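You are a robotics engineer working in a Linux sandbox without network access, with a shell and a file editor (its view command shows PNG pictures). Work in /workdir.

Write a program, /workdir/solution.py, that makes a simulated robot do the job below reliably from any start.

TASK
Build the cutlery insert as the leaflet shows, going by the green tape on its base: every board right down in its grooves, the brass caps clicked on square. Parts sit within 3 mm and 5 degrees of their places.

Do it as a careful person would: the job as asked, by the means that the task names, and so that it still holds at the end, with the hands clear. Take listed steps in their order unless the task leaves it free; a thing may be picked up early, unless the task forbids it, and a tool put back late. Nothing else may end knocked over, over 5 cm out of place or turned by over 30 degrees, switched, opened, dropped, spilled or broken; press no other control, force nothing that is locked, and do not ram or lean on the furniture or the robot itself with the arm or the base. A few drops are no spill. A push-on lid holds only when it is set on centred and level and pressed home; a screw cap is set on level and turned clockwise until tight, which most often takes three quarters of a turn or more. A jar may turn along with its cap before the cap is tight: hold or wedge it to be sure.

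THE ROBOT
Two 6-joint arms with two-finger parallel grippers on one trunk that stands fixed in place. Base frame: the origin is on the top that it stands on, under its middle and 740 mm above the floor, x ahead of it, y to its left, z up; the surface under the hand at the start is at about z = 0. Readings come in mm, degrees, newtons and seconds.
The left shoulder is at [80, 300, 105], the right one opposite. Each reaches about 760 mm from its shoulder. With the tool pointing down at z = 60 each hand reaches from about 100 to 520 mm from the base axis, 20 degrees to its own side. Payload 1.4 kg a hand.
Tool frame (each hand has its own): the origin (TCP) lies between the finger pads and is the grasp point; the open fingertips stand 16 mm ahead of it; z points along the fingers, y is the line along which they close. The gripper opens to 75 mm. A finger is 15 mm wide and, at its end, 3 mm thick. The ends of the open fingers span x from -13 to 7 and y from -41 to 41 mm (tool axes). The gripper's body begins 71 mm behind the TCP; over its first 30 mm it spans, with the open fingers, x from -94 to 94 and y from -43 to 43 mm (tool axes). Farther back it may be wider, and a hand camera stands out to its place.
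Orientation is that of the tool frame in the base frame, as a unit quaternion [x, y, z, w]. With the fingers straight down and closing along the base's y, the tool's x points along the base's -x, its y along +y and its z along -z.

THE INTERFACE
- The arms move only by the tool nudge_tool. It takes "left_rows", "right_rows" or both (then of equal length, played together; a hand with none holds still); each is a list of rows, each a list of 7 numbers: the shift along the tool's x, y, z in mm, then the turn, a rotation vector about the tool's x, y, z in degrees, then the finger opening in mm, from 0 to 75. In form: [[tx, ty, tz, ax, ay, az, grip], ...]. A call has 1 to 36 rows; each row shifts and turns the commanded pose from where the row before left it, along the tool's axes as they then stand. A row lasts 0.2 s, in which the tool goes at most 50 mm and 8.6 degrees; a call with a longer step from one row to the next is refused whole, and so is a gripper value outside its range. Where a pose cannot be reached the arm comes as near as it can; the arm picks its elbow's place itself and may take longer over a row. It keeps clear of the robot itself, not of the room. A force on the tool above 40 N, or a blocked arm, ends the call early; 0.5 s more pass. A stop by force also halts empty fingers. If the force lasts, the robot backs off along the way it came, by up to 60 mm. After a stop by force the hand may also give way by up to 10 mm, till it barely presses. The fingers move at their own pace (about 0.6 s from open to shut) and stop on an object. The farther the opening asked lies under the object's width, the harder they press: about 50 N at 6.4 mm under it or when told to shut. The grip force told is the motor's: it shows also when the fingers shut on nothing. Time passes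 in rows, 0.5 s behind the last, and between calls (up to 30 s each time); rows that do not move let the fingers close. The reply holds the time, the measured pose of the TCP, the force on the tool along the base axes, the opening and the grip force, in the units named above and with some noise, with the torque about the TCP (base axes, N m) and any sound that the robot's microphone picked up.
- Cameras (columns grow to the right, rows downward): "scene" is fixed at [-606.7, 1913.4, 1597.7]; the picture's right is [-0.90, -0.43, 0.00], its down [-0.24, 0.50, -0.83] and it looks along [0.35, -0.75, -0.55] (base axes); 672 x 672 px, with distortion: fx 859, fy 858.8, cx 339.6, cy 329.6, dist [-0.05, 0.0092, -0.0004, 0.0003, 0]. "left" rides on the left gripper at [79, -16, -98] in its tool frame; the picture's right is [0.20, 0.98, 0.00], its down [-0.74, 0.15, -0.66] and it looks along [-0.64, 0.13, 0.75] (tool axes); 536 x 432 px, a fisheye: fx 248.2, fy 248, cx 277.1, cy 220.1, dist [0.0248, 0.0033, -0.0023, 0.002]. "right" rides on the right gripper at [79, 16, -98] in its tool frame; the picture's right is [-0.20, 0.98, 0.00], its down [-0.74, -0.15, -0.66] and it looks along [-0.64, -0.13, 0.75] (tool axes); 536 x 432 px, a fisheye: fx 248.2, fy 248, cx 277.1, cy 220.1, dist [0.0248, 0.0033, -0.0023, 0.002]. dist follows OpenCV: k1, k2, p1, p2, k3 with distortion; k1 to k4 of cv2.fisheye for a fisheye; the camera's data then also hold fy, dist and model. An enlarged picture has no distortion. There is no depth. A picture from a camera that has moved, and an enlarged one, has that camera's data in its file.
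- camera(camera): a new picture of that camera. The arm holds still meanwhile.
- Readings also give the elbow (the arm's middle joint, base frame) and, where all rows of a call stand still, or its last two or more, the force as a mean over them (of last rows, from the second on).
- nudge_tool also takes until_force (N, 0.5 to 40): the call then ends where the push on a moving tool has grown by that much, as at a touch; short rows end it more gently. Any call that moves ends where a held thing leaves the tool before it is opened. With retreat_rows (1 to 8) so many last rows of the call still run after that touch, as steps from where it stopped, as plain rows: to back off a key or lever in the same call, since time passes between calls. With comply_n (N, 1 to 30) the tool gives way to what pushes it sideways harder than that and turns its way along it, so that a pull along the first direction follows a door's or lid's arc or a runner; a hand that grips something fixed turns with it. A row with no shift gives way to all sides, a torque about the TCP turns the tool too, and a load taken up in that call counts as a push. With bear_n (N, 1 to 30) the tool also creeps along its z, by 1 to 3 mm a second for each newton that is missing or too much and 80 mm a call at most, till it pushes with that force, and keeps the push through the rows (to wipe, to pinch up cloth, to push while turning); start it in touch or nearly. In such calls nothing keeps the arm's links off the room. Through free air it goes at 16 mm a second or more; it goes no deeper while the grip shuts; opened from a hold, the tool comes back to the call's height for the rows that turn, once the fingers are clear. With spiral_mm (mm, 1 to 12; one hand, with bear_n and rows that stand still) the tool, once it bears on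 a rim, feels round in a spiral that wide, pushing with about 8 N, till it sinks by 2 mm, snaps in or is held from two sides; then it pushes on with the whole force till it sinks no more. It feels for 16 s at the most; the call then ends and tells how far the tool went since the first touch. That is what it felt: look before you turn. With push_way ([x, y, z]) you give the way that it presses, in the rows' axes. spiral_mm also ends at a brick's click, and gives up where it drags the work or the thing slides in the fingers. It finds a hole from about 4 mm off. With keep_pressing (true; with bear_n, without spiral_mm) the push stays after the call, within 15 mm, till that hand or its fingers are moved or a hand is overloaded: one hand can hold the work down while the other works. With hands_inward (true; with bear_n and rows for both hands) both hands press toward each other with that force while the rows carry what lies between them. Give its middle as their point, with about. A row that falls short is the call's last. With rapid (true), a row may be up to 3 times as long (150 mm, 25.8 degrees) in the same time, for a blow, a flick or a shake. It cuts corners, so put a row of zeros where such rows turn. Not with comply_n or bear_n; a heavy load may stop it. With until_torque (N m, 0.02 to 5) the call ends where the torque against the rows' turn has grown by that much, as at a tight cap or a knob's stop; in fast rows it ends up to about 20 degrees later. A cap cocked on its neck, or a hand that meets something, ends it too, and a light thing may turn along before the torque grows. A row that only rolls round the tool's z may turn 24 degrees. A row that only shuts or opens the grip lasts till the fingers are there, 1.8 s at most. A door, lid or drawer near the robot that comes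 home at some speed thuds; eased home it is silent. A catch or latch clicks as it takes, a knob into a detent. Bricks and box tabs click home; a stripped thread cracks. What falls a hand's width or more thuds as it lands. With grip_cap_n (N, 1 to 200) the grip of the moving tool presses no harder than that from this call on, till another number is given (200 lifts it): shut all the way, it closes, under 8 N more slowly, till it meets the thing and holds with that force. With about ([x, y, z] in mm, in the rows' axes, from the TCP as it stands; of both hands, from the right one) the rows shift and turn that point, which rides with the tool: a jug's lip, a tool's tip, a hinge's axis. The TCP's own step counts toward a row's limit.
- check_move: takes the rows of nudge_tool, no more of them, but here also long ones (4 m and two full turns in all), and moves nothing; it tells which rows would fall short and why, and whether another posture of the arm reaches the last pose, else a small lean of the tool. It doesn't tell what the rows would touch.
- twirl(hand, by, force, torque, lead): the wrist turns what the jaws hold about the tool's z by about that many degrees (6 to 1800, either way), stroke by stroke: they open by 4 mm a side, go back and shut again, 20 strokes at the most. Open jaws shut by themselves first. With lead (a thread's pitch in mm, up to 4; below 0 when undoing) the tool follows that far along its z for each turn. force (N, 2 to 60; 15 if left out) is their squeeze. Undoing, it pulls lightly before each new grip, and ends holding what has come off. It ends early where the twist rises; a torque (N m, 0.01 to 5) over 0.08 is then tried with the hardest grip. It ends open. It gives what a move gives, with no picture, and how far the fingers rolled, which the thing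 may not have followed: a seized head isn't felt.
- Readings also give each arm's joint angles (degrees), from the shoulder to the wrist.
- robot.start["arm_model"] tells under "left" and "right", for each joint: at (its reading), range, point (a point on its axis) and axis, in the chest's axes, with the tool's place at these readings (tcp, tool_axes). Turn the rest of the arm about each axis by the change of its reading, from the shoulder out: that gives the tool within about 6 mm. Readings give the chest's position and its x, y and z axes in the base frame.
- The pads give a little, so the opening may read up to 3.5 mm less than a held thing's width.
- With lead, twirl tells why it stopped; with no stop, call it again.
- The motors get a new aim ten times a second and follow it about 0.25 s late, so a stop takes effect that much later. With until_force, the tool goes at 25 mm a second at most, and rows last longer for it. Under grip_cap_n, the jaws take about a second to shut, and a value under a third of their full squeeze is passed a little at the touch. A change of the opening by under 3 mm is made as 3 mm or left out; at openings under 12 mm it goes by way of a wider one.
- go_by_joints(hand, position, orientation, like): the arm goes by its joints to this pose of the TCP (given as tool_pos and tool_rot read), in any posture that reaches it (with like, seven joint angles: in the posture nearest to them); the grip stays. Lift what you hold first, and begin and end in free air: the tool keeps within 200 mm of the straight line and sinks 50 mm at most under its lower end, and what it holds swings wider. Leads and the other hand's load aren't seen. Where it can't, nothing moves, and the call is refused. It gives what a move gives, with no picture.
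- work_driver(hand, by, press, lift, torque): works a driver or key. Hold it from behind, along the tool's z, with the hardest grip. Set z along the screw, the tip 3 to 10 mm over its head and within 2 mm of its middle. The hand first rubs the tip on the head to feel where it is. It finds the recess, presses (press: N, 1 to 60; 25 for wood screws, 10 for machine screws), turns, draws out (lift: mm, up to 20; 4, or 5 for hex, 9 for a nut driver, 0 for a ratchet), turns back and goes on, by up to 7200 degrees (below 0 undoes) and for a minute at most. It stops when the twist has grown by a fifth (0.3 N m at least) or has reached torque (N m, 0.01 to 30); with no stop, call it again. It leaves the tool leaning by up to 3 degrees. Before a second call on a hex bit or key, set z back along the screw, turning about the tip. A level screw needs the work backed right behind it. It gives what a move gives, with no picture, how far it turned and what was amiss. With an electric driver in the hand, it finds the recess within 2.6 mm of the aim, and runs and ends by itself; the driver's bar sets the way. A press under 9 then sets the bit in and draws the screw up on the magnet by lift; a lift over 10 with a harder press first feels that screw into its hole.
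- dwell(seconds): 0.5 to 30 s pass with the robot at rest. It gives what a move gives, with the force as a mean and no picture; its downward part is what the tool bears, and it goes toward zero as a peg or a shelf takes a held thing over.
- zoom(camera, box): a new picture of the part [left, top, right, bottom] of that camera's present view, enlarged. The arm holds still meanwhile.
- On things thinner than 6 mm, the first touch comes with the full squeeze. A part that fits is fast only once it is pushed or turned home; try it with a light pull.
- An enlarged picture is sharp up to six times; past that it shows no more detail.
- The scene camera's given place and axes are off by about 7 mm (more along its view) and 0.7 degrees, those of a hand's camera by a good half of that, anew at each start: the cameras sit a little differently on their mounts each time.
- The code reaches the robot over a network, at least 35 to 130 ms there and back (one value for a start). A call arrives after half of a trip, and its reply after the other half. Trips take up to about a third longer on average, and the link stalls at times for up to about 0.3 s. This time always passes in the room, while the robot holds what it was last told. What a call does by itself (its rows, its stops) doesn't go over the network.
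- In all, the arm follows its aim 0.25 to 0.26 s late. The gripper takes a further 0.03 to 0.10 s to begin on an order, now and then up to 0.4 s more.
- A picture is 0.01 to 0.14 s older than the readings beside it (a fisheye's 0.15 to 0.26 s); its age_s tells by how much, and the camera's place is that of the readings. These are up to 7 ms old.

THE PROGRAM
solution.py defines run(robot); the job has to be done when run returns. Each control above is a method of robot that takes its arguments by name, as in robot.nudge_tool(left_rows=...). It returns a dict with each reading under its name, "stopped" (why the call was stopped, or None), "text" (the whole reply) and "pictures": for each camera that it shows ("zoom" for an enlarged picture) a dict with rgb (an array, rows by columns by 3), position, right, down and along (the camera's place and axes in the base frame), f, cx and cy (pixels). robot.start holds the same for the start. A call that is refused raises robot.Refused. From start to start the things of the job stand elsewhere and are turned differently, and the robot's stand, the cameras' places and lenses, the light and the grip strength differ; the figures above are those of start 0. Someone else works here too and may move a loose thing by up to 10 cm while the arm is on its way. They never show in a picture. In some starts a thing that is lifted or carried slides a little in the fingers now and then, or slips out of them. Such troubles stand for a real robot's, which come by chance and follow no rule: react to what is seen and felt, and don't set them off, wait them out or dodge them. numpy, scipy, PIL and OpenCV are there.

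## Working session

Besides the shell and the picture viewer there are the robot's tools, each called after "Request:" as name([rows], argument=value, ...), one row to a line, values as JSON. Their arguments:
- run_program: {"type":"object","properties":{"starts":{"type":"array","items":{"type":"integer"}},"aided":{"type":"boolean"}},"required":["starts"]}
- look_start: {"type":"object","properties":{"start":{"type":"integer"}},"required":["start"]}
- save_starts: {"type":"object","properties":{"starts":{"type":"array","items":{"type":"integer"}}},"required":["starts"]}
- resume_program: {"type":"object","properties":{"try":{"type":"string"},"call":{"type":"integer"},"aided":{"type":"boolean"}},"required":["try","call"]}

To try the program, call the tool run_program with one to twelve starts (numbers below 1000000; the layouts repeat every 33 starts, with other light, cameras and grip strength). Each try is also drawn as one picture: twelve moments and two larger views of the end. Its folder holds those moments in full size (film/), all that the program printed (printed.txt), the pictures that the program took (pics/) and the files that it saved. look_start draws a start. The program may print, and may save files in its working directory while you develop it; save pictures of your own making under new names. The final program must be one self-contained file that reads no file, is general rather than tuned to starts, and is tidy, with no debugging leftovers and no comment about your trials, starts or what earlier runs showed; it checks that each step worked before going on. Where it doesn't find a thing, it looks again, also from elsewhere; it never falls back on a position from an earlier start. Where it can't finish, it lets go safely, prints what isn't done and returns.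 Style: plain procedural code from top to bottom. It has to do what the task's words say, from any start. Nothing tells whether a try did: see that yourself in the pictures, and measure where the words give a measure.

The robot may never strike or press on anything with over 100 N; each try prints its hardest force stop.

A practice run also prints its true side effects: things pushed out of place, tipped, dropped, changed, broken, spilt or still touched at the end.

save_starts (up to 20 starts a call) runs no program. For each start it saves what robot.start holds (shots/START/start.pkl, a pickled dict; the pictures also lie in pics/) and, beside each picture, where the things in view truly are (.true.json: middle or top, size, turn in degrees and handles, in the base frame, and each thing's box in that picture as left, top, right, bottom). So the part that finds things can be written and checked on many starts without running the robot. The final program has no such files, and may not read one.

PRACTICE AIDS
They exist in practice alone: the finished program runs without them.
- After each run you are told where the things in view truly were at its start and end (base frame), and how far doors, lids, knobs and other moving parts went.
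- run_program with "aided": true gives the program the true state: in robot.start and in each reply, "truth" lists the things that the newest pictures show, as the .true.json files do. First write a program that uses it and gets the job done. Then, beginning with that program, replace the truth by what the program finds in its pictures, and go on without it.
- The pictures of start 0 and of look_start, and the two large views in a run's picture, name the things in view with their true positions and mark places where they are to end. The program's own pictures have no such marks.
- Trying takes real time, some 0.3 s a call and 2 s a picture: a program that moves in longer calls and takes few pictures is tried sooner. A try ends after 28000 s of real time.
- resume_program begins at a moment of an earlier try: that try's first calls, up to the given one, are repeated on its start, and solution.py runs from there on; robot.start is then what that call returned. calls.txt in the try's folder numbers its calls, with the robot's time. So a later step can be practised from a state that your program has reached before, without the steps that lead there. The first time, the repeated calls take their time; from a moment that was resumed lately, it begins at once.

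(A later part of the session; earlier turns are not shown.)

```bash
cd /workdir; sed -n 1420,1810p final.py
```

```text
def refresh(views):
    for view in views:
        view.pose = true_camera(view.hand, view.joints, view.given)
    return views


def explore():
    """Finds the base, the bench and the parts, and calibrates both hands."""
    for hand in SIDE:
        travel(hand, rest_pose(hand))
        anchor(hand, rest_pose(hand))
    views = survey(itertools.product(SIDE, SWEEP))
    if not find_base(views):
        views = survey(itertools.product(SIDE, np.add(SWEEP, (16, -12, 15, 0, 0, 0))))
        if not find_base(views):
            raise Trouble("the base is not to be seen")
    find_bench(refresh(views))
    for hand in SIDE:
        for _ in range(2):
            for view in survey(viewpoints(apply(base_pose(), FELT_PROBES[:, :3]), 3, [hand])):
                see_base(refresh([view]))
                views.append(view)
        calibrate_fingers(hand)
    use("left")
    overview(base_pose())
    find_bench(refresh(views))
    find_parts(views)


def search(kinds):
    """Looks for missing parts: first where one was last seen, then wherever the bench is not known to be bare."""
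    everywhere = patch((0, 0), 2000)
    places = [(everywhere[~under(everywhere, W.bare)], 8), (everywhere, 14), (everywhere, 20)]
    if W.lost_at is not None:
        places = [(patch(W.lost_at, 170), 5), (patch(W.lost_at, 350), 8)] + places[1:]
    for points, count in places:
        if any(missing(kind) for kind in kinds):
            views = survey(viewpoints(points, count))
            W.bare |= carve(views).bare & W.bench
            if W.lost_at is None:
                find_parts(views)
            for kind in kinds:
                while missing(kind) and (part := find_fallen(views, kind)):
                    if inspect(part) < 0.25:
                        forget(part)
                        break
    W.lost_at = None


# ---------------------------------------------------------------- seeing parts from close by

def surroundings(part):
    return [("base", base_pose())] + leaflet() + scenery(other for other in W.parts if other is not part)


def fit_part(part, views, T, doubt):
    """Fits a part that is near T; a board first across and then along itself."""
    others = surroundings(part)
    found = fit(views, [(part.kind, T)], others, T, doubt, 2.5)
    along = found.share
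    if part.kind != "cap":
        T, along = slide(views, part.kind, found.pose, others, 2 + 3 * np.sqrt(doubt[0, 0]))
        found = fit(views, [(part.kind, T)], others, T, doubt, 0.5)
    found.along, found.quality = along, found.share * (0.3 + 0.7 * along) * min(1, found.count / 15)
    return found


def see_part(part, views, spread, T):
    """Fits a part that rests near T. The spread is that of its shifts and turns, in its own frame."""
    found = fit_part(part, views, T, doubt_of(spread) + carried_doubt(ARM_NOISE, views[0].pose, T))
    return found


def part_window(hand, part):
    """The window on that stretch of a part which lies between the fingers and the camera."""
    T = pose_of(part)
    low, high = BOUNDS[part.kind].reshape(2, 3)
    ends = np.clip(apply(inv(T) @ tool(hand), [(-25, 0, 20), (105, 0, 0)])[:, 0], low[0], high[0])
    return window_on(hand, apply(T, list(itertools.product(ends, (low[1], high[1]), (0, low[2])))), 14)


def locate(hand, part, spread, variants):
    """Finds a part near its known pose, or one of these variants of it. Gives how far it was off, or None."""
    T = pose_of(part)
    views = [shoot(hand, WIDE), shoot(hand, part_window(hand, part))]
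    fits = [see_part(part, views, spread, T @ variant) for variant in variants]
    if part.kind == "cap" and part is not W.held[other_hand(hand)]:
        fits.insert(0, see_part(part, views, (3, 3, 3, 1, 1, 3), outlined(part, views, T)))
    for higher in (8, -8):
        if max(found.quality for found in fits) < 0.62:
            fits += [see_part(part, views, np.add(spread, (0, 0, 1, 1, 0, 0)), shift(z=higher) @ T @ variant) for variant in variants]
    found = fits[np.argmax([found.quality + 0.1 * (found is fits[0]) for found in fits])]
    if found.quality < 0.28 or has_twin(part, found.pose):
        return None
    pose = min((found.pose @ turn(z=yaw) for yaw in ALIKE[part.kind]), key=lambda pose: norm(untwist(inv(T) @ pose)[3:]))
    part.pose = inv(frame_of(part)) @ pose
    return untwist(inv(T) @ pose)


def slips(hand, views, T):
    """The likeliest poses of the held part, if it has slid or turned between the pads from its pose T."""
    part, pads = W.held[hand], tool(hand) @ shift(z=8)
    trials = np.array(list(itertools.product(np.arange(-12, 12.1, 1.2), np.arange(-6, 16, 1.5), np.arange(-21, 21.1, 1.5))))
    x, z, angle = (trials * (1, 1, np.pi / 180)).T[:, :, None]
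    score = -0.02 * norm(trials, axis=1)
    for view in views:
        edges = visible_edges(view, [(part.kind, T)], surroundings(part))
        if len(edges.points) > 3:
            every = len(edges.points) // 90 + 1
            edges = SimpleNamespace(**{name: values[::every] for name, values in vars(edges).items()})
            local = apply(inv(pads), edges.points)
            moved = np.stack([local[:, 0] * np.cos(angle) + local[:, 2] * np.sin(angle) + x, local[:, 1] + 0 * x,
                              local[:, 2] * np.cos(angle) - local[:, 0] * np.sin(angle) + z], axis=-1)
            across = np.abs(edges.steps @ T[:3, 0]) < 0.1
            blur = np.clip(0.5 * view.f / norm((view.pose - T)[:3, 3]), 1.2, 3)
            score += edge_evidence(view, edges, project(view, apply(pads, moved)), blur) @ (edges.weights * (1 + across) * every)
    poses = []
    for _ in range(3):
        x, z, angle = best = trials[score.argmax()]
        poses.append(pads @ shift(x, 0, z) @ turn(y=angle) @ inv(pads) @ T)
        score[norm((trials - best) / (3, 5, 6), axis=1) < 1] = -np.inf
    return poses


def see_held(hand, views):
    """Measures how the part sits in the fingers."""
    check_grip(hand)
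    part = W.held[hand]
    T = pose_of(part)
    doubt = carried_doubt((1.5, 0.6, 2.5, 0.5, 2, 0.4), tool(hand), T)
    fits = [fit_part(part, views, T, doubt)]
    for origin in (T, tool(hand) @ part.as_taken):
        if max(found.quality for found in fits) < 0.62:
            fits += [fit_part(part, views, start, doubt) for start in slips(hand, views, origin)]
    fits[0].quality += 0.12
    found = max(fits, key=lambda found: found.quality)
    if found.quality > 0.4:
        part.pose = inv(tool(hand)) @ found.pose


def look_over(hand, part):
    """Pictures of a part over the base, from this hand and from the scene camera; notes where the base appears."""
    views = [shoot(hand, part_window(hand, part)), shoot(hand, WIDE)]
    base = see_base(views)
    W.seen = W.seen if base is None else base
    views += overview(W.seen)
    return views


# ---------------------------------------------------------------- picking up and putting down

PLAY = 20       # by which the fingers open beyond a part's width
OPEN_GRIPPER = {width: gripper_balls(width + PLAY) for size in SIZE.values() for width in size[1:]}
STIFFNESS = np.array([80, 80, 80, 9, 9, 9])     # of the joints, in N m per radian
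GROOVE_DEPTH, PEG_HEIGHT = 50, 8
HOVERS = 70, 32     # heights above a grip from which the part is looked at


def lose(part, why):
    """Strikes a part from those that are known, so that it is searched for."""
    W.lost_at = pose_of(part)[:3, 3]
    forget(part)
    W.held = {hand: None if held is part else held for hand, held in W.held.items()}
    return why


def width_of(kind, grip):
    """The width of a part between the fingers of this grip, which is the tool's pose in the part's frame."""
    return SIZE[kind][np.argmax(np.abs(grip[:3, 1]))]


def way_out(grip):
    """The axis of a part along which this grip comes and goes."""
    axis = np.argmax(np.abs(grip[:3, 2]) + (0, 0, 0.1))
    return -np.sign(grip[axis, 2]) * np.eye(3)[axis]


def askew(hand, kind):
    """Whether the fingers hold a cap by its corners."""
    return kind == "cap" and 29.5 < W.reading[hand + "_opening"] < 41


def grips_width(hand, kind, grip):
    return abs(W.reading[hand + "_opening"] - width_of(kind, grip) + 0.7) < 3.2 or askew(hand, kind)


def check_grip(hand):
    part = W.held[hand]
    if not grips_width(hand, part.kind, inv(part.pose)):
        raise Trouble(lose(part, "a %s is not in the fingers" % part.kind))


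def pressing_joints(hand, T, force):
    """The joint command at which the hand, held up at T, pushes straight down with this force."""
    q = joints_for(hand, T)
    heights = np.array([tool_at(hand, q + step)[2, 3] for step in np.eye(7, 6)])
    return q - np.degrees(force * (heights[:6] - heights[6]) / np.radians(1000) / STIFFNESS)


def pressing(hand, T, force):
    return command(hand, pressing_joints(hand, T, force))


def rise(hand, by, opening=None):
    move(hand, straight(hand, shift(z=by) @ tool(hand), 10), opening)


def reach_down(hand, part, reach, out, width):
    """Brings the open fingers down beside a part, closer together if one lands on something. Gives how far they are off."""
    thin, T = np.abs(out) @ SIZE[part.kind] < 20, pose_of(part)
    depth = 3.5 * (thin and out[2] == 0)
    for _ in range(3):
        move(hand, straight(hand, T @ shift(*-depth * out) @ reach, 5))
        away = untwist(inv(T) @ tool(hand) @ inv(reach))
        short = away[:3] @ out
        if short < (2.5 if thin else 7):
            break
        if thin and short > 6 and W.opening[hand] > width + 6:
            move(hand, straight(hand, T @ shift(*(short + 8) * out) @ reach, 5))
            move(hand, dither(hand, T @ shift(*(short + 8) * out) @ reach), width + 6)
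        else:
            depth += min(short, 5)
    if short > (4 if thin else 9):
        raise Trouble("the fingers did not get down beside a %s" % part.kind)
    return away


def take_hold(hand, part, grip, lean=0):
    """Shuts the fingers on a part that rests somewhere or that the other hand holds."""
    kind, out, reach = part.kind, way_out(grip), leaning(part.kind, grip, lean)
    width, offered = width_of(kind, grip), W.held[other_hand(hand)] is part
    standing = pose_of(part)[2, 2] > 0.97 and not offered
    part.tries += 1
    travel(hand, pose_of(part) @ shift(*HOVERS[0] * out) @ reach, width + PLAY, exact=True)
    if standing:
        change = locate(hand, part, (7, 7, 2, 1, 1, 8 if kind == "cap" else 3), VARIANTS[kind])
    else:
        change = locate(hand, part, (4, 4, 4, 3, 2, 2), [np.eye(4)])
    if change is None and not offered:
        raise Trouble(lose(part, "a %s is not where it was" % kind))
    if standing and (norm(change[:3]) > 25 or norm(change[3:]) > 12):
        raise Trouble("a %s stands otherwise than was planned for" % kind)
    for _ in range(2):
        settle(hand, pose_of(part) @ shift(*HOVERS[1] * out) @ reach)
        change = locate(hand, part, (2, 2, 1.5, 0.5, 0.5, 1), [np.eye(4)])
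        if change is None and not offered:
            raise Trouble("a %s is no longer to be seen below the fingers" % kind)
        if change is None or norm(change[:3]) < 4:
            break
    away = reach_down(hand, part, reach, out, width)
    move(hand, [], 0)
    if not grips_width(hand, kind, grip):
        move(hand, [], width + PLAY)
        raise Trouble("the fingers did not shut on a %s" % kind)
    grip = reach if askew(hand, kind) else grip
    closing = grip[:3, 1]
    away[:3] -= closing * (away[:3] @ closing)
    away[3:] = closing * (away[3:] @ closing)
    part.pose = part.as_taken = inv(twist(away) @ grip)
    part.parked, part.sideways, part.refusals = False, out[2] < 1, 0
    W.held = {hand: part, other_hand(hand): None}


def pick(hand, part, grip, lean):
    use(hand)
    take_hold(hand, part, grip, lean)
    rise(hand, max(SIZE[part.kind][2], 30) + 25)
    see_held(hand, [shoot(hand, part_window(hand, part))])


def feet(part, place):
    """How far the lower corners of a part are from where they belong, along the axes of that place of the base."""
    points = corners(part.kind)[::2]
    return apply(inv(W.seen @ place) @ pose_of(part), points) - points


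def holding_at(hand, place, height=0.0):
    """The pose of the hand that has its part at this height over a place of the base."""
    return W.seen @ place @ shift(z=height) @ inv(W.held[hand].pose)


def measure(hand, place):
    """Looks how far the lower corners of the held part are from where they belong."""
    see_held(hand, look_over(hand, W.held[hand]))
    return feet(W.held[hand], place)


def line_up(hand, place, height, tolerance):
    """Brings the held part to this height over its place, as the cameras see both."""
    for count in range(5):
        off, T = np.abs(measure(hand, place) - (0, 0, height)).max(0), holding_at(hand, place)
        room = gap(placed(gripper_balls(W.reading[hand + "_opening"]), T), obstacles(hand))
        if leeway(hand, T) < -2 or room < -4:
            raise Trouble("a %s has turned too far in the fingers" % W.held[hand].kind)
        if max(off[:2]) < tolerance + 0.3 * count and off[2] < 3:
            break
        settle(hand, holding_at(hand, place, height))


def feel_in(hand, place, entry, sway):
    """Lowers the held part to the mouth of its grooves, sways it there and lowers it on."""
    kind = W.held[hand].kind
    yaw = np.degrees(2 * sway / max(SIZE[kind][0], 150))
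    steps = [(0, 0, 3, 0), (0, 0, 0, 0), (0, 0, -3, 0)]
    steps += [(x * sway, y * sway, -5, a * yaw) for x, y, a in
              ((0, 1, 0), (0, -1, 0), (1, 0, 1), (-1, 0, -1), (-0.7, 0.7, 0.7), (0.7, -0.7, -0.7), (0, 0, 0))]
    steps += [(0, 0, -depth, 0) for depth in range(7, 17 if SIZE[kind][0] < 100 else 14, 3)]
    move(hand, through(hand, [holding_at(hand, place @ upright(*step), entry) for step in steps]))


def push_home(hand, place):
    """Takes a board down its grooves, level, with more force if it sticks. Tells whether it is right down."""
    heights = feet(W.held[hand], place)[:, 2]
    for height, force in ((22, 0), (0, 4), (0, 10), (0, 16))[W.held[hand].kind == "slat":]:
        level = holding_at(hand, place, heights.mean())
        T = holding_at(hand, place, max(height, heights.mean() - 5 if force > 4 else 0))
        move(hand, through(hand, [level] + line(level, T, 5)) + [pressing(hand, T, force)] * (force > 0))
        heights = measure(hand, place)[:, 2]
        if heights.max() < 2.5 or heights.max() > height + 14:
            break
    move(hand, [aim_for(hand, tool(hand))])
    return heights.max() < 6


def click(hand, place):
    """Presses a cap ever harder until it is heard to snap on."""
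    T = holding_at(hand, place)
    for force in range(8, 48, 4):
        move(hand, [pressing(hand, T, force - 2), pressing(hand, T, force)])
        if "snap" in W.heard or norm(W.reading[hand + "_contact_force"]) > 32 or norm((tool(hand) - T)[:3, 3]) > 12:
            break
    move(hand, [pressing(hand, T, force / 2), aim_for(hand, T)])
    return "snap" in W.heard


def let_go(hand, place):
    """Opens the fingers on a part that stands at this place of the base, and rises clear of it."""
    part = W.held[hand]
    move(hand, [], SIZE[part.kind][1] + PLAY)
    part.pose, W.held[hand] = place, None
    rise(hand, 60)


def insert(hand, place):
    """Puts the held part into the grooves or onto the peg at this place of the base, and checks that it sits."""
    part, W.seen, W.heard = W.held[hand], base_pose(), ""
    entry = PEG_HEIGHT if part.kind == "cap" else GROOVE_DEPTH
    travel(hand, holding_at(hand, place, max(entry, 30) + 22), exact=True)
    drift = np.zeros(2)
    for sway in (2, 2.5, 3.5, 4.5):
        line_up(hand, place, entry + 7, 1)
        feel_in(hand, place @ shift(*-drift), entry, sway)
        off = measure(hand, place)
        if off[:, 2].max() < entry - (3 if part.kind == "cap" else 5.5):
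            if (click if part.kind == "cap" else push_home)(hand, place):
                break
        else:
            drift = np.clip(drift + 0.8 * off[:, :2].mean(0), -2.5, 2.5)
        rise(hand, entry + 12 - feet(part, place)[:, 2].min())
    else:
        raise Trouble("a %s does not go into its place" % part.kind)
    let_go(hand, place)
    found = see_part(part, look_over(hand, part), (1, 1, 2, 0.5, 1, 0.5), W.seen @ place)
    off = np.abs(apply(inv(W.seen @ place) @ found.pose, corners(part.kind)) - corners(part.kind)).max(0)
    if found.quality > 0.58 and off[2] > 5 and part.kind != "cap":
        part.pose = inv(W.seen) @ found.pose
        raise Trouble("a %s is not right down" % part.kind)


def stand(hand, place):
    """Leaves the held part standing at this place, on the felt or the bench."""
    W.seen = base_pose()
    travel(hand, holding_at(hand, place, 70), exact=True)
    line_up(hand, place, 16, 3)
    T = holding_at(hand, place, -1)
    move(hand, straight(hand, T, 4))
    for force in (1.5, 3):
        move(hand, [pressing(hand, shift(z=-1) @ T, force)])
    move(hand, [aim_for(hand, shift(z=-1) @ tool(hand))])
    let_go(hand, place)


def leave_at(hand, place):
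    """Leaves the held part at a resting place; a slat, which cannot stand alone, rests in spare grooves."""
    part = W.held[hand]
    (insert if part.kind == "slat" else stand)(hand, place)
    part.parked = True
```

```bash
cd /workdir; sed -n 1810,2210p final.py
```

```text
# ---------------------------------------------------------------- choosing hands, grips and resting places

def slat_slot(row, column):
    return upright(row * ROW, (1.5 - column) * COLUMN, FLOOR + 46, 90)


# The leaflet's steps, in the base's frame. Slat columns are counted from the tape, and row -1 is the tape's row.
STEPS = [("long wall", [upright(side * POST_X, 0, POST_TOP, side * 90) for side in (1, -1)]),
         ("short wall", [upright(0, side * POST_Y, POST_TOP, 90 + side * 90) for side in (1, -1)]),
         ("divider", [upright(0, k * COLUMN, FLOOR + 46, 0) for k in (0, 1, -1)]),
         ("slat", [slat_slot(1, 0), slat_slot(1, 1), slat_slot(1, 2), slat_slot(-1, 2)]),
         ("slat", [slat_slot(row, 3) for row in (1, 0, -1)]),
         ("cap", [upright(x, y, POST_TOP + 12, 0) for x in (POST_X, -POST_X) for y in (POST_Y, -POST_Y)])]
SPARE_SLOTS = [slat_slot(0, 0), slat_slot(-1, 0), slat_slot(0, 1), slat_slot(-1, 1), slat_slot(0, 2)]
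GRIP_PLACES = {"long wall": {-28: 0, 22: 4}, "short wall": {14: 0, -30: 3, 36: 3}, "divider": {14: 0, -30: 3, 36: 3, -88: 25},
               "slat": {0: 0, -20: 6}, "cap": {0: 0, -7: 60}}      # how far beyond a part's middle to grip it, and the cost of that
EXTRA_MOVE = 100


def grip_choices(kind):
    """Costs and poses (the tool in the part's frame) of the grips on a part."""
    yaws, pitches = ((0, 90, 180, 270), range(0, 49, 3)) if kind == "cap" else ((0, 180), range(-10, 35, 4))
    return [(cost + abs(pitch - 6) / 3 + (pitch < 0) * 3 + max(pitch - 25, 0),
             upright(0, 0, pitch / 13 - 8 if kind == "cap" else -22, yaw) @ shift(along) @ turn(y=180 - pitch) @ shift(z=-16))
            for yaw in yaws for pitch in pitches for along, cost in GRIP_PLACES[kind].items()
            if kind != "cap" or along == 0 or pitch > 45]


def side_grip_choices(kind):
    """Grips from any side but the top, which leave room for the other hand's fingers at the top."""
    sides = [turn(x=angle) for angle in (90, -90, 180)] + [turn(y=angle) for angle in (90, -90) if kind == "cap"]
    places = {"cap": {0: 0}, "slat": {26: 0}}.get(kind, {14: 0, 50: 4, -8: 4})
    grips = []
    for side, yaw, along, pitch in itertools.product(sides, range(0, 360, 90 if kind == "cap" else 180), places, range(-10, 35, 4)):
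        thickness = np.abs(side[:3, 2]) @ SIZE[kind]
        depth = min(thickness - 2 - abs(pitch) / 9, 7.5 if kind == "cap" else 22)
        grips.append((places[along] + abs(pitch) / 2, shift(z=-SIZE[kind][2] / 2) @ side @ turn(z=yaw)
                      @ shift(along, 0, thickness / 2 - depth) @ turn(y=180 - pitch) @ shift(z=-16)))
    return grips


GRIPS = {kind: grip_choices(kind) for kind in SIZE}
SIDE_GRIPS = {kind: side_grip_choices(kind) for kind in SIZE}
LEANS = (0, 8, -8, 16, -16, 24, -24, 32, -32, 40, -40)


def leaning(kind, grip, lean):
    """The grip leant sideways about the fingertips, which a board will follow as the fingers shut; on a cap, turned askew."""
    tips, axis = apply(grip, (0, 0, 8)), np.array((0, 0, 1) if kind == "cap" else (grip[1, 1], -grip[0, 1], 0))
    return shift(*tips) @ turn(*lean * axis) @ shift(*-tips) @ grip


def lean_cost(kind, lean):
    """A cap that is taken askew has to be put down and taken again."""
    return 0.8 * EXTRA_MOVE if kind == "cap" and lean else 2 * abs(lean)


def strain(hand, width, T, rise, solids):
    """The cost of having the tool at T and lifting it from there; infinite where that cannot be done."""
    q = joints_for(hand, T)
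    if joint_room(q) < 0.5 or (angle := min(joint_room(q), leeway(hand, shift(z=rise) @ T))) < 0.5:
        return np.inf
    balls = placed(OPEN_GRIPPER[width], T)
    rooms = np.sort(gaps(balls, solids))[:2]
    if rooms[0] < 1.5 or (elbow_room := gap(arm_balls(hand, q)[2:], solids)) < -2:
        return np.inf
    return 20 / (angle + 0.5) + (20, 120) @ (1 / rooms) + max(0, 30 - gap(balls, W.body)) + 2 * max(0, 8 - elbow_room)


def grip_costs(kind, T, solids, rise, leans=(0,)):
    """For each hand and grip: the least cost at a part in pose T, and the lean that goes with it."""
    costs = np.array([[[strain(hand, SIZE[kind][1], T @ leaning(kind, grip, lean), rise, solids[hand]) + lean_cost(kind, lean)
                        for lean in leans]
                       for _, grip in GRIPS[kind]] for hand in SIDE])
    return costs.min(2), np.take(leans, costs.argmin(2))


def slot_costs(kind, slot, solids, rise):
    """For each hand and grip: the cost of putting a part into this slot, with room for the push that it may need."""
    costs = grip_costs(kind, base_pose() @ slot, solids, rise)[0]
    for h, g in np.argwhere(np.isfinite(costs)):
        hand, (own, grip) = list(SIDE)[h], GRIPS[kind][g]
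        q = pressing_joints(hand, base_pose() @ slot @ grip, 26 if kind == "cap" else 8)
        aim, key = shift(-4) @ command(hand, q), (hand, *np.round(slot @ grip, 2).ravel())
        if key not in W.jammed:
            W.jammed[key] = gap(placed(OPEN_GRIPPER[SIZE[kind][1]], aim), W.body) < 35 and meets_body(hand, aim)
        costs[h, g] += own + 2 * max(0, -joint_room(q)) + 1.5 * EXTRA_MOVE * W.jammed[key]
    return costs


def resting_places(part):
    """Poses, in the base's frame, where a part may be left for the other hand or another grip."""
    kind = part.kind
    if kind == "slat":
        taken = [other.pose[:3, 3] for other in W.parts if other is not part]
        return [T @ turn(z=yaw) for T in SPARE_SLOTS for yaw in ALIKE[kind]
                if norm(np.subtract(taken, T[:3, 3]), axis=1).min() > 20]
    solids = obstacles("left", but=[part], arms=False)
    places = []
    spots = [(x, y, FLOOR) for x in (-70, 0, 70) for y in (-130, -40, 0, 40, 130) if kind != "cap"]
    spots += [(*apply(inv(base_pose()), (x, y, 0))[:2], 0) for x in range(130, 520, 40) for y in range(-480, 481, 60)]
    for (x, y, floor), yaw in itertools.product(spots, range(0, 360, 30)):
        T = upright(x, y, floor + SIZE[kind][2], yaw)
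        outline = part_balls(kind, T)[1::2]
        if floor:
            flat = (np.abs(outline[:, :2]) < (POST_X + 6, POST_Y + 6)).all()
        else:
            flat = under(apply(base_pose(), outline[:, :3]), W.bare).all()
        if flat and gap(placed(outline, shift(z=24 - T[2, 3]) @ base_pose()), solids) > 14:
            places.append(T)
    return places


def choose_move(kind, slots, allowed):
    """The next move towards filling one of the allowed slots: part, hand, grip, lean and where to put it."""
    parts = [part for part in W.parts if part.kind == kind and not part.slot]
    if len(parts) < len(slots):
        raise Trouble("a %s is missing" % kind)
    own = np.array([cost for cost, _ in GRIPS[kind]])
    rise = SIZE[kind][2] + 12
    sources = []
    for part in parts:
        solids = {hand: obstacles(hand, but=[part], arms=False) for hand in SIDE}
        sources.append(grip_costs(kind, pose_of(part), solids, rise - 10))
        if sources[-1][0].min() > 25:
            sources[-1] = grip_costs(kind, pose_of(part), solids, 10, LEANS)
    solids = {hand: obstacles(hand, but=[part for part in parts if part.parked], arms=False) for hand in SIDE}
    targets = [[slot @ turn(z=yaw) for yaw in ALIKE[kind]] for slot in slots]
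    ends = np.array([[slot_costs(kind, T, solids, rise) for T in alike] for alike in targets])
    direct = np.array([[(source + end).min() for end in ends] for source, _ in sources])
    tries = np.array([part.tries for part in parts])[:, None]
    table = np.minimum(direct, EXTRA_MOVE + np.array([min(source.min(), 1e3) for source, _ in sources])[:, None]) + 30 * tries
    pairs = [(table[i, j] - 200 * parts[i].parked, i, j) for i, j in zip(*linear_sum_assignment(table)) if j < allowed]
    _, i, j = min(pairs)
    part, (source, leans) = parts[i], sources[i]
    if np.isinf(source).all():
        return SimpleNamespace(part=part, hand=None)
    source = source + W.chance.uniform(0, 6 * part.tries, source.shape)
    places, costs = targets[j], ends[j]
    if direct[i, j] > EXTRA_MOVE:
        rests = resting_places(part)
        solids = {hand: obstacles(hand, but=[part], arms=False) for hand in SIDE}
        at_rest = np.array([grip_costs(kind, base_pose() @ T, solids, rise)[0] for T in rests]).reshape(-1, *source.shape)
        onward = ends[j].min(0)
        for _ in range(2):
            via = at_rest + own + EXTRA_MOVE + (at_rest + onward).min(axis=(1, 2), keepdims=True)
            onward = np.minimum(onward, via.min(0, initial=np.inf))
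        places, costs = places + rests, np.concatenate([costs, via])
    k, h, g = np.unravel_index(np.argmin(source + costs), costs.shape)
    if not np.isfinite(source[h, g] + costs[k, h, g]):
        raise Trouble("neither hand can bring a %s to its place" % kind)
    return SimpleNamespace(part=part, hand=list(SIDE)[h], grip=GRIPS[kind][g][1], lean=leans[h, g], place=places[k],
                           slot=j if k < len(targets[j]) else None)


# ---------------------------------------------------------------- making good a fall

def open_ground():
    return W.bare | footprint("base", base_pose(), 0)


def choose_lift(part):
    """The hand, grip and lean with which to lift a toppled part, or None."""
    kind, T, ground = part.kind, pose_of(part), open_ground()
    options = []
    for hand in SIDE:
        solids = obstacles(hand, but=[part], arms=False)
        for grips, leans, extra in ((GRIPS, LEANS, 0), (SIDE_GRIPS, (0,), EXTRA_MOVE)):
            for (cost, grip), lean in itertools.product(grips[kind], leans):
                width, reach = width_of(kind, grip), leaning(kind, grip, lean)
                cost += extra + lean_cost(kind, lean) + strain(hand, width, T @ reach, 30, solids)
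                if np.isfinite(cost):
                    cost += sum(strain(hand, width, T @ shift(*by * way_out(grip)) @ reach, 0, solids) for by in HOVERS) / 4
                    low = placed(OPEN_GRIPPER[width], T @ reach)
                    cost += 3 * np.sum(~under(low[low[:, 2] < 16], ground)) + 40 * (1 + (T @ reach)[2, 2])
                    options.append((cost + W.chance.uniform(0, 8) * part.tries, hand, grip, lean))
    cost, *choice = min(options, key=lambda option: option[0], default=[np.inf])
    return choice if np.isfinite(cost) else None


def choose_drag(part):
    """The hand, its pose on top of a part, and the way along which to draw the part to where there is more room."""
    kind, T = part.kind, pose_of(part)
    axis = np.argmax(np.abs(T[2, :3]))
    top = apply(T, (0, 0, -SIZE[kind][2] / 2)) + T[:3, axis] * np.sign(T[2, axis]) * SIZE[kind][axis] / 2
    ground, outline = open_ground() | footprint(kind, T, 4), part_balls(kind, shift(z=3) @ T)
    options = []
    for hand, yaw in itertools.product(SIDE, range(0, 360, 30)):
        solids, way = obstacles(hand, but=[part], arms=False), apply(turn(z=yaw), (45, 0, 0))
        steps = [shift(*share * way) for share in (0.25, 0.5, 0.75, 1)]
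        cost = sum(100 * np.mean(~under(placed(outline, step), ground)) + 30 * (gap(placed(outline, step), solids) < 0) for step in steps)
        cost += 150 * np.mean(~ground[footprint(kind, steps[-1] @ T, 20)]) + W.chance.uniform(0, 10)
        for heading_of_hand, pitch in itertools.product(range(0, 360, 20), range(0, 49, 12)):
            touch = upright(*top, heading_of_hand) @ turn(y=180 - pitch) @ shift(z=-16)
            options.append((cost + pitch / 4 + sum(strain(hand, 6, P, 10, solids) for P in (touch, steps[-1] @ touch)), hand, touch, way))
    cost, *choice = min(options, key=lambda option: option[0])
    if not np.isfinite(cost):
        raise Trouble(lose(part, "a %s is out of reach" % kind))
    return choice


def drag(part):
    """Draws a part that cannot be gripped aside with the shut fingers, and has it searched for anew."""
    hand, T, way = choose_drag(part)
    use(hand)
    travel(hand, shift(z=40) @ T, 0, exact=True)
    move(hand, straight(hand, T, 5) + [pressing(hand, P, 8) for P in [T, T, *line(T, shift(*way) @ T, 4)]])
    rise(hand, 60)
    raise Trouble(lose(part, "a %s had to be drawn aside" % part.kind))


def choose_meeting(giver):
    """The pose at which to offer the held part, and the grip with which the other hand takes it."""
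    part, taker = W.held[giver], other_hand(giver)
    kind, hold = part.kind, inv(part.pose)
    widths = {giver: width_of(kind, hold), taker: SIZE[kind][1]}
    fingers = stacked(gripper_solids(hold, widths[giver]) + gripper_solids(hold, widths[giver] + PLAY))
    rooms = [gap(placed(OPEN_GRIPPER[widths[taker]], grip), fingers) for _, grip in GRIPS[kind]]
    grips = sorted(((cost + 40 / room, grip) for (cost, grip), room in zip(GRIPS[kind], rooms) if room > 2), key=lambda each: each[0])

    def ease(hand, T, grip):
        return min(leeway(hand, T @ shift(*by * way_out(grip)) @ grip) for by in (0, 70))

    options = []
    for turned in Rotation.random(5000, W.chance).as_rotvec(degrees=True):
        T = shift(*W.chance.uniform((250, -90, 170), (430, 90, 290))) @ turn(*turned)
        if leeway(giver, T @ hold) > 6 and ease(giver, T, hold) > 6:
            for cost, grip in grips[:6]:
                spare = min(ease(giver, T, hold), ease(taker, T, grip))
                if spare > 6:
                    options.append((cost + 100 / spare + 8 * ((T @ hold)[2, 2] + (T @ grip)[2, 2]), T, grip))
    solids = obstacles(giver, arms=False)
    for cost, T, grip in sorted(options, key=lambda option: option[0]):
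        tools = {giver: T @ hold, taker: T @ grip}
        arms = {hand: joints_for(hand, tools[hand]) for hand in SIDE}
        balls = {hand: np.vstack([placed(OPEN_GRIPPER[widths[hand]], tools[hand]), arm_balls(hand, arms[hand])[2:]]) for hand in SIDE}
        balls = {hand: np.vstack([balls[hand], part_balls(kind, T)]) for hand in SIDE}
        if min(min(gap(balls[hand], solids) - 20, gap(balls[hand], stacked(arm_solids(other_hand(hand), arms[other_hand(hand)]))))
               for hand in SIDE) > 15:
            return T, grip
    raise Trouble("the hands cannot pass a %s between them" % kind)


def hand_over(giver):
    """Passes a part that is held by its side to the other hand, which takes it by its top."""
    part, taker = W.held[giver], other_hand(giver)
    hold = inv(part.pose)
    T, grip = choose_meeting(giver)
    use(giver)
    travel(giver, T @ hold, exact=True)
    see_held(giver, [shoot(giver, part_window(giver, part))])
    take_hold(taker, part, grip)
    move(giver, [], width_of(part.kind, hold) + PLAY)
    move(giver, straight(giver, tool(giver) @ inv(hold) @ shift(*70 * way_out(hold)) @ hold, 8))
    use(taker)
    see_held(taker, [shoot(taker, part_window(taker, part))])


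def put_down(hand):
    """Leaves the held part upright at a resting place; a cap with the hand as it took it, so that it turns back."""
    part = W.held[hand]
    if part.sideways:
        hand_over(hand)
        hand = other_hand(hand)
    hold = inv(part.as_taken if part.kind == "cap" else part.pose)
    solids, here = obstacles(hand, arms=False), apply(inv(base_pose()), tool(hand)[:3, 3])
    options = [(strain(hand, SIZE[part.kind][1], base_pose() @ T @ shift(z=5) @ hold, 55, solids) + norm(T[:3, 3] - here) / 100, T)
               for T in resting_places(part)]
    cost, place = min(options, key=lambda option: option[0], default=(np.inf, None))
    if not np.isfinite(cost):
        raise Trouble("there is nowhere to put a %s" % part.kind)
    leave_at(hand, place @ hold @ part.pose)
    part.pose = place


# ---------------------------------------------------------------- the job

PATIENCE = 30    # mishaps that are made good before the job is given up


def open_slots(kind, first):
    """The empty slots of this kind, from the given step on."""
    filled = [part.slot for part in W.parts]
    return [(step, k) for step in range(first, len(STEPS)) for k in range(len(STEPS[step][1]))
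            if STEPS[step][0] == kind and (step, k) not in filled]


def advance(step):
    """Moves one part towards a slot of this step, or stands one up that has toppled."""
    kind = STEPS[step][0]
    search([kind])
    for part in W.parts:
        if pose_of(part)[2, 2] < 0.97 and (lift := choose_lift(part)):
            if part.tries > 2:
                return drag(part)
            pick(lift[0], part, *lift[1:])
            return put_down(lift[0])
    slots = open_slots(kind, step)
    plan = choose_move(kind, [STEPS[s][1][k] for s, k in slots], sum(s == step for s, _ in slots))
    if plan.hand is None:
        return drag(plan.part)
    pick(plan.hand, plan.part, plan.grip, plan.lean)
    if askew(plan.hand, kind) or kind == "cap" and norm(apply(plan.grip, (0, 0, 16))[:2]) > 5:
        return put_down(plan.hand)
    if plan.slot is None:
        return leave_at(plan.hand, plan.place)
    insert(plan.hand, plan.place)
    plan.part.slot = slots[plan.slot]


def retreat(hand, T):
    """Goes straight to T, or by the joints where one of them is at its end."""
    try:
        move(hand, straight(hand, T, 8))
    except Trouble as trouble:
        if "out of reach" not in str(trouble):
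            raise
        anchor(hand, T)


def back_off():
    """Brings both hands into free air and notes what they no longer hold. No part can lie below the bench's top."""
    for hand in sorted(SIDE, key=lambda hand: W.held[hand] is not None):
        part = W.held[hand]
        if part and not grips_width(hand, part.kind, inv(part.pose)):
            lose(part, None)
        if not W.held[hand] and W.opening[hand] < 20:
            move(hand, [], min(W.reading[hand + "_opening"] + PLAY, 75))
        if not W.held[hand] and gap(placed(gripper_balls(W.opening[hand]), tool(hand)), obstacles(hand)) < 20:
            retreat(hand, tool(hand) @ shift(z=-35))
        if tool(hand)[2, 3] < 125:
            retreat(hand, shift(z=130 - tool(hand)[2, 3]) @ tool(hand))
        anchor(hand, tool(hand))
    for part in W.parts:
        if not any(part is held for held in W.held.values()):
            part.pose = shift(z=max(0, -apply(part.pose, corners(part.kind))[:, 2].min())) @ part.pose


def persevere(action, *arguments):
    """Does an action. After a mishap it frees both hands and tries again."""
    for count in itertools.count():
        try:
            if count:
                back_off()
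                for hand in SIDE:
                    if part := W.held[hand]:
                        part.refusals += 1
                        (put_down if part.refusals < 4 else set_free)(hand)
            return action(*arguments)
        except (Trouble, W.robot.Refused) as trouble:
            print(trouble)
            W.mishaps += 1
            if W.mishaps > PATIENCE:
                raise


def build():
    for step, (kind, _) in enumerate(STEPS):
        while any(s == step for s, _ in open_slots(kind, step)):
            persevere(advance, step)


def set_free(hand):
    """Lowers what the hand holds until it rests on whatever is below, and lets it go."""
    if W.held[hand]:
        down = [*-7 * tool(hand)[2, :3], 0, 0, 0, W.opening[hand]]
        W.reading = W.robot.nudge_tool(**{hand + "_rows": [down] * 36}, until_force=8)
        W.aim[hand] = read_pose(hand)
        lose(W.held[hand], None)
        move(hand, [], min(W.reading[hand + "_opening"] + PLAY, 75))
        retreat(hand, shift(z=70) @ tool(hand))


def withdraw():
    """Empties both hands and takes them to their rests."""
    for action, *arguments in [(back_off,), *itertools.product((set_free, use), SIDE)]:
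        try:
            action(*arguments)
        except (Trouble, W.robot.Refused) as trouble:
            print(trouble)


def run(robot):
    setup(robot)
    try:
        persevere(explore)
        persevere(search, SIZE)
        build()
    except (Trouble, robot.Refused):
        print("giving up")
    withdraw()
    left = ["%d x %s" % (len(open_slots(kind, 0)), kind) for kind in SIZE if open_slots(kind, 0)]
    print("not fitted: " + ", ".join(left) if left else "the insert is built")
```

```bash
cd /workdir; cat strip.py; grep -n -A4 "found = max(fits, key=lambda found: found.share \* found.count \*\* 0.3)" src/*.py; grep -n -A6 "^def see_part" src/*.py; grep -n -A10 "^def look_over" src/*.py; grep -n -A22 "^def persevere" src/90_run.py; grep -n -A16 "^def run" src/90_run.py; awk 'length>130{print FILENAME":"FNR": "length}' final.py
```

```text
"""main.py -> final.py without the development lines"""
import re,ast
out=[l for l in open('/workdir/main.py').read().split('\n') if not re.match(r'\s*(LOG|CHECKPOINT|status|DUMP|TRUE)\(',l)]
s='\n'.join(out)
assert not re.search(r'\b(LOG|CHECKPOINT|status|DUMP|TRUE)\b',s)
ast.parse(s);open('/workdir/final.py','w').write(s);print(len(out),'lines, longest',max(map(len,out)))
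# undefined names and unused top-level names
import builtins,symtable
t=ast.parse(s);top=set()
for n in t.body:
    if isinstance(n,(ast.FunctionDef,ast.ClassDef)): top.add(n.name)
    elif isinstance(n,(ast.Import,ast.ImportFrom)): top|={(a.asname or a.name) for a in n.names}
    else: top|={x.id for x in ast.walk(n) if isinstance(x,ast.Name) and isinstance(x.ctx,ast.Store)}
used=set()
def walk(tb):
    for sy in tb.get_symbols():
        if sy.is_referenced() and (sy.is_global() or tb.get_type()=='module'):
            used.add(sy.get_name())
            if sy.get_name() not in top and not hasattr(builtins,sy.get_name()): print('UNDEFINED',sy.get_name(),'in',tb.get_name())
    for c in tb.get_children(): walk(c)
walk(symtable.symtable(s,'f','exec'))
print('unused',sorted(n for n in top-used if len(n)>1))
for f in t.body:
    if isinstance(f,ast.FunctionDef):
        st={x.id for x in ast.walk(f) if isinstance(x,ast.Name) and isinstance(x.ctx,ast.Store)}|{a.arg for a in f.args.args}
        ld={x.id for x in ast.walk(f) if isinstance(x,ast.Name) and isinstance(x.ctx,ast.Load)}
        if st-ld-{'_'}: print('unused local',f.name,st-ld-{'_'})
src/50_calibrate.py:18:    found = max(fits, key=lambda found: found.share * found.count ** 0.3)
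src/50_calibrate.py-19-    LOG("base", views[0].hand, found, untwist(inv(T) @ found.pose), [round(f.share, 2) for f in fits], views=views, scene=[(k, found.pose @ pose) for k, pose in built], others=loose)
src/50_calibrate.py-20-    return found
src/50_calibrate.py-21-
src/50_calibrate.py-22-
src/60_handle.py:21:def see_part(part, views, spread, T):
src/60_handle.py-22-    """Fits a part that rests near T. The spread is that of its shifts and turns, in its own frame."""
src/60_handle.py-23-    found = fit_part(part, views, T, doubt_of(spread) + carried_doubt(ARM_NOISE, views[0].pose, T))
src/60_handle.py-24-    LOG("part", part.kind, found, found.along, untwist(inv(T) @ found.pose), views=views, scene=[(part.kind, found.pose)], others=surroundings(part))
src/60_handle.py-25-    return found
src/60_handle.py-26-
src/60_handle.py-27-
src/60_handle.py:97:def look_over(hand, part):
src/60_handle.py-98-    """Pictures of a part over the base, from this hand and from the scene camera; notes where the base appears."""
src/60_handle.py-99-    views = [shoot(hand, part_window(hand, part)), shoot(hand, WIDE)]
src/60_handle.py-100-    base = see_base(views)
src/60_handle.py-101-    W.seen = W.seen if base is None else base
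src/60_handle.py-102-    views += overview(W.seen)
src/60_handle.py-103-    DUMP(views, "look%d.pkl" % W.reading["t"])
src/60_handle.py-104-    return views
src/60_handle.py-105-
src/60_handle.py-106-
src/60_handle.py-107-# ---------------------------------------------------------------- picking up and putting down
66:def persevere(action, *arguments):
67-    """Does an action. After a mishap it frees both hands and tries again."""
68-    for count in itertools.count():
69-        try:
70-            if count:
71-                back_off()
72-                for hand in SIDE:
73-                    if part := W.held[hand]:
74-                        part.refusals += 1
75-                        (put_down if part.refusals < 4 else set_free)(hand)
76-            return action(*arguments)
77-        except (Trouble, W.robot.Refused) as trouble:
78-            print(trouble)
79-            LOG("TROUBLE", trouble)
80-            W.mishaps += 1
81-            if W.mishaps > PATIENCE:
82-                raise
83-
84-
85-def build():
86-    for step, (kind, _) in enumerate(STEPS):
87-        while any(s == step for s, _ in open_slots(kind, step)):
88-            CHECKPOINT()
112:def run(robot):
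113-    setup(robot)
114-    try:
115-        persevere(explore)
116-        persevere(search, SIZE)
117-        build()
118-    except (Trouble, robot.Refused):
119-        print("giving up")
120-    withdraw()
121-    left = ["%d x %s" % (len(open_slots(kind, 0)), kind) for kind in SIZE if open_slots(kind, 0)]
122-    print("not fitted: " + ", ".join(left) if left else "the insert is built")
final.py:245: 137
final.py:433: 131
final.py:607: 134
final.py:1246: 138
final.py:1332: 136
final.py:1364: 142
final.py:1512: 134
final.py:1826: 132
final.py:1844: 132
final.py:2001: 138
final.py:2005: 138
final.py:2029: 134
final.py:2046: 134
final.py:2077: 131
```

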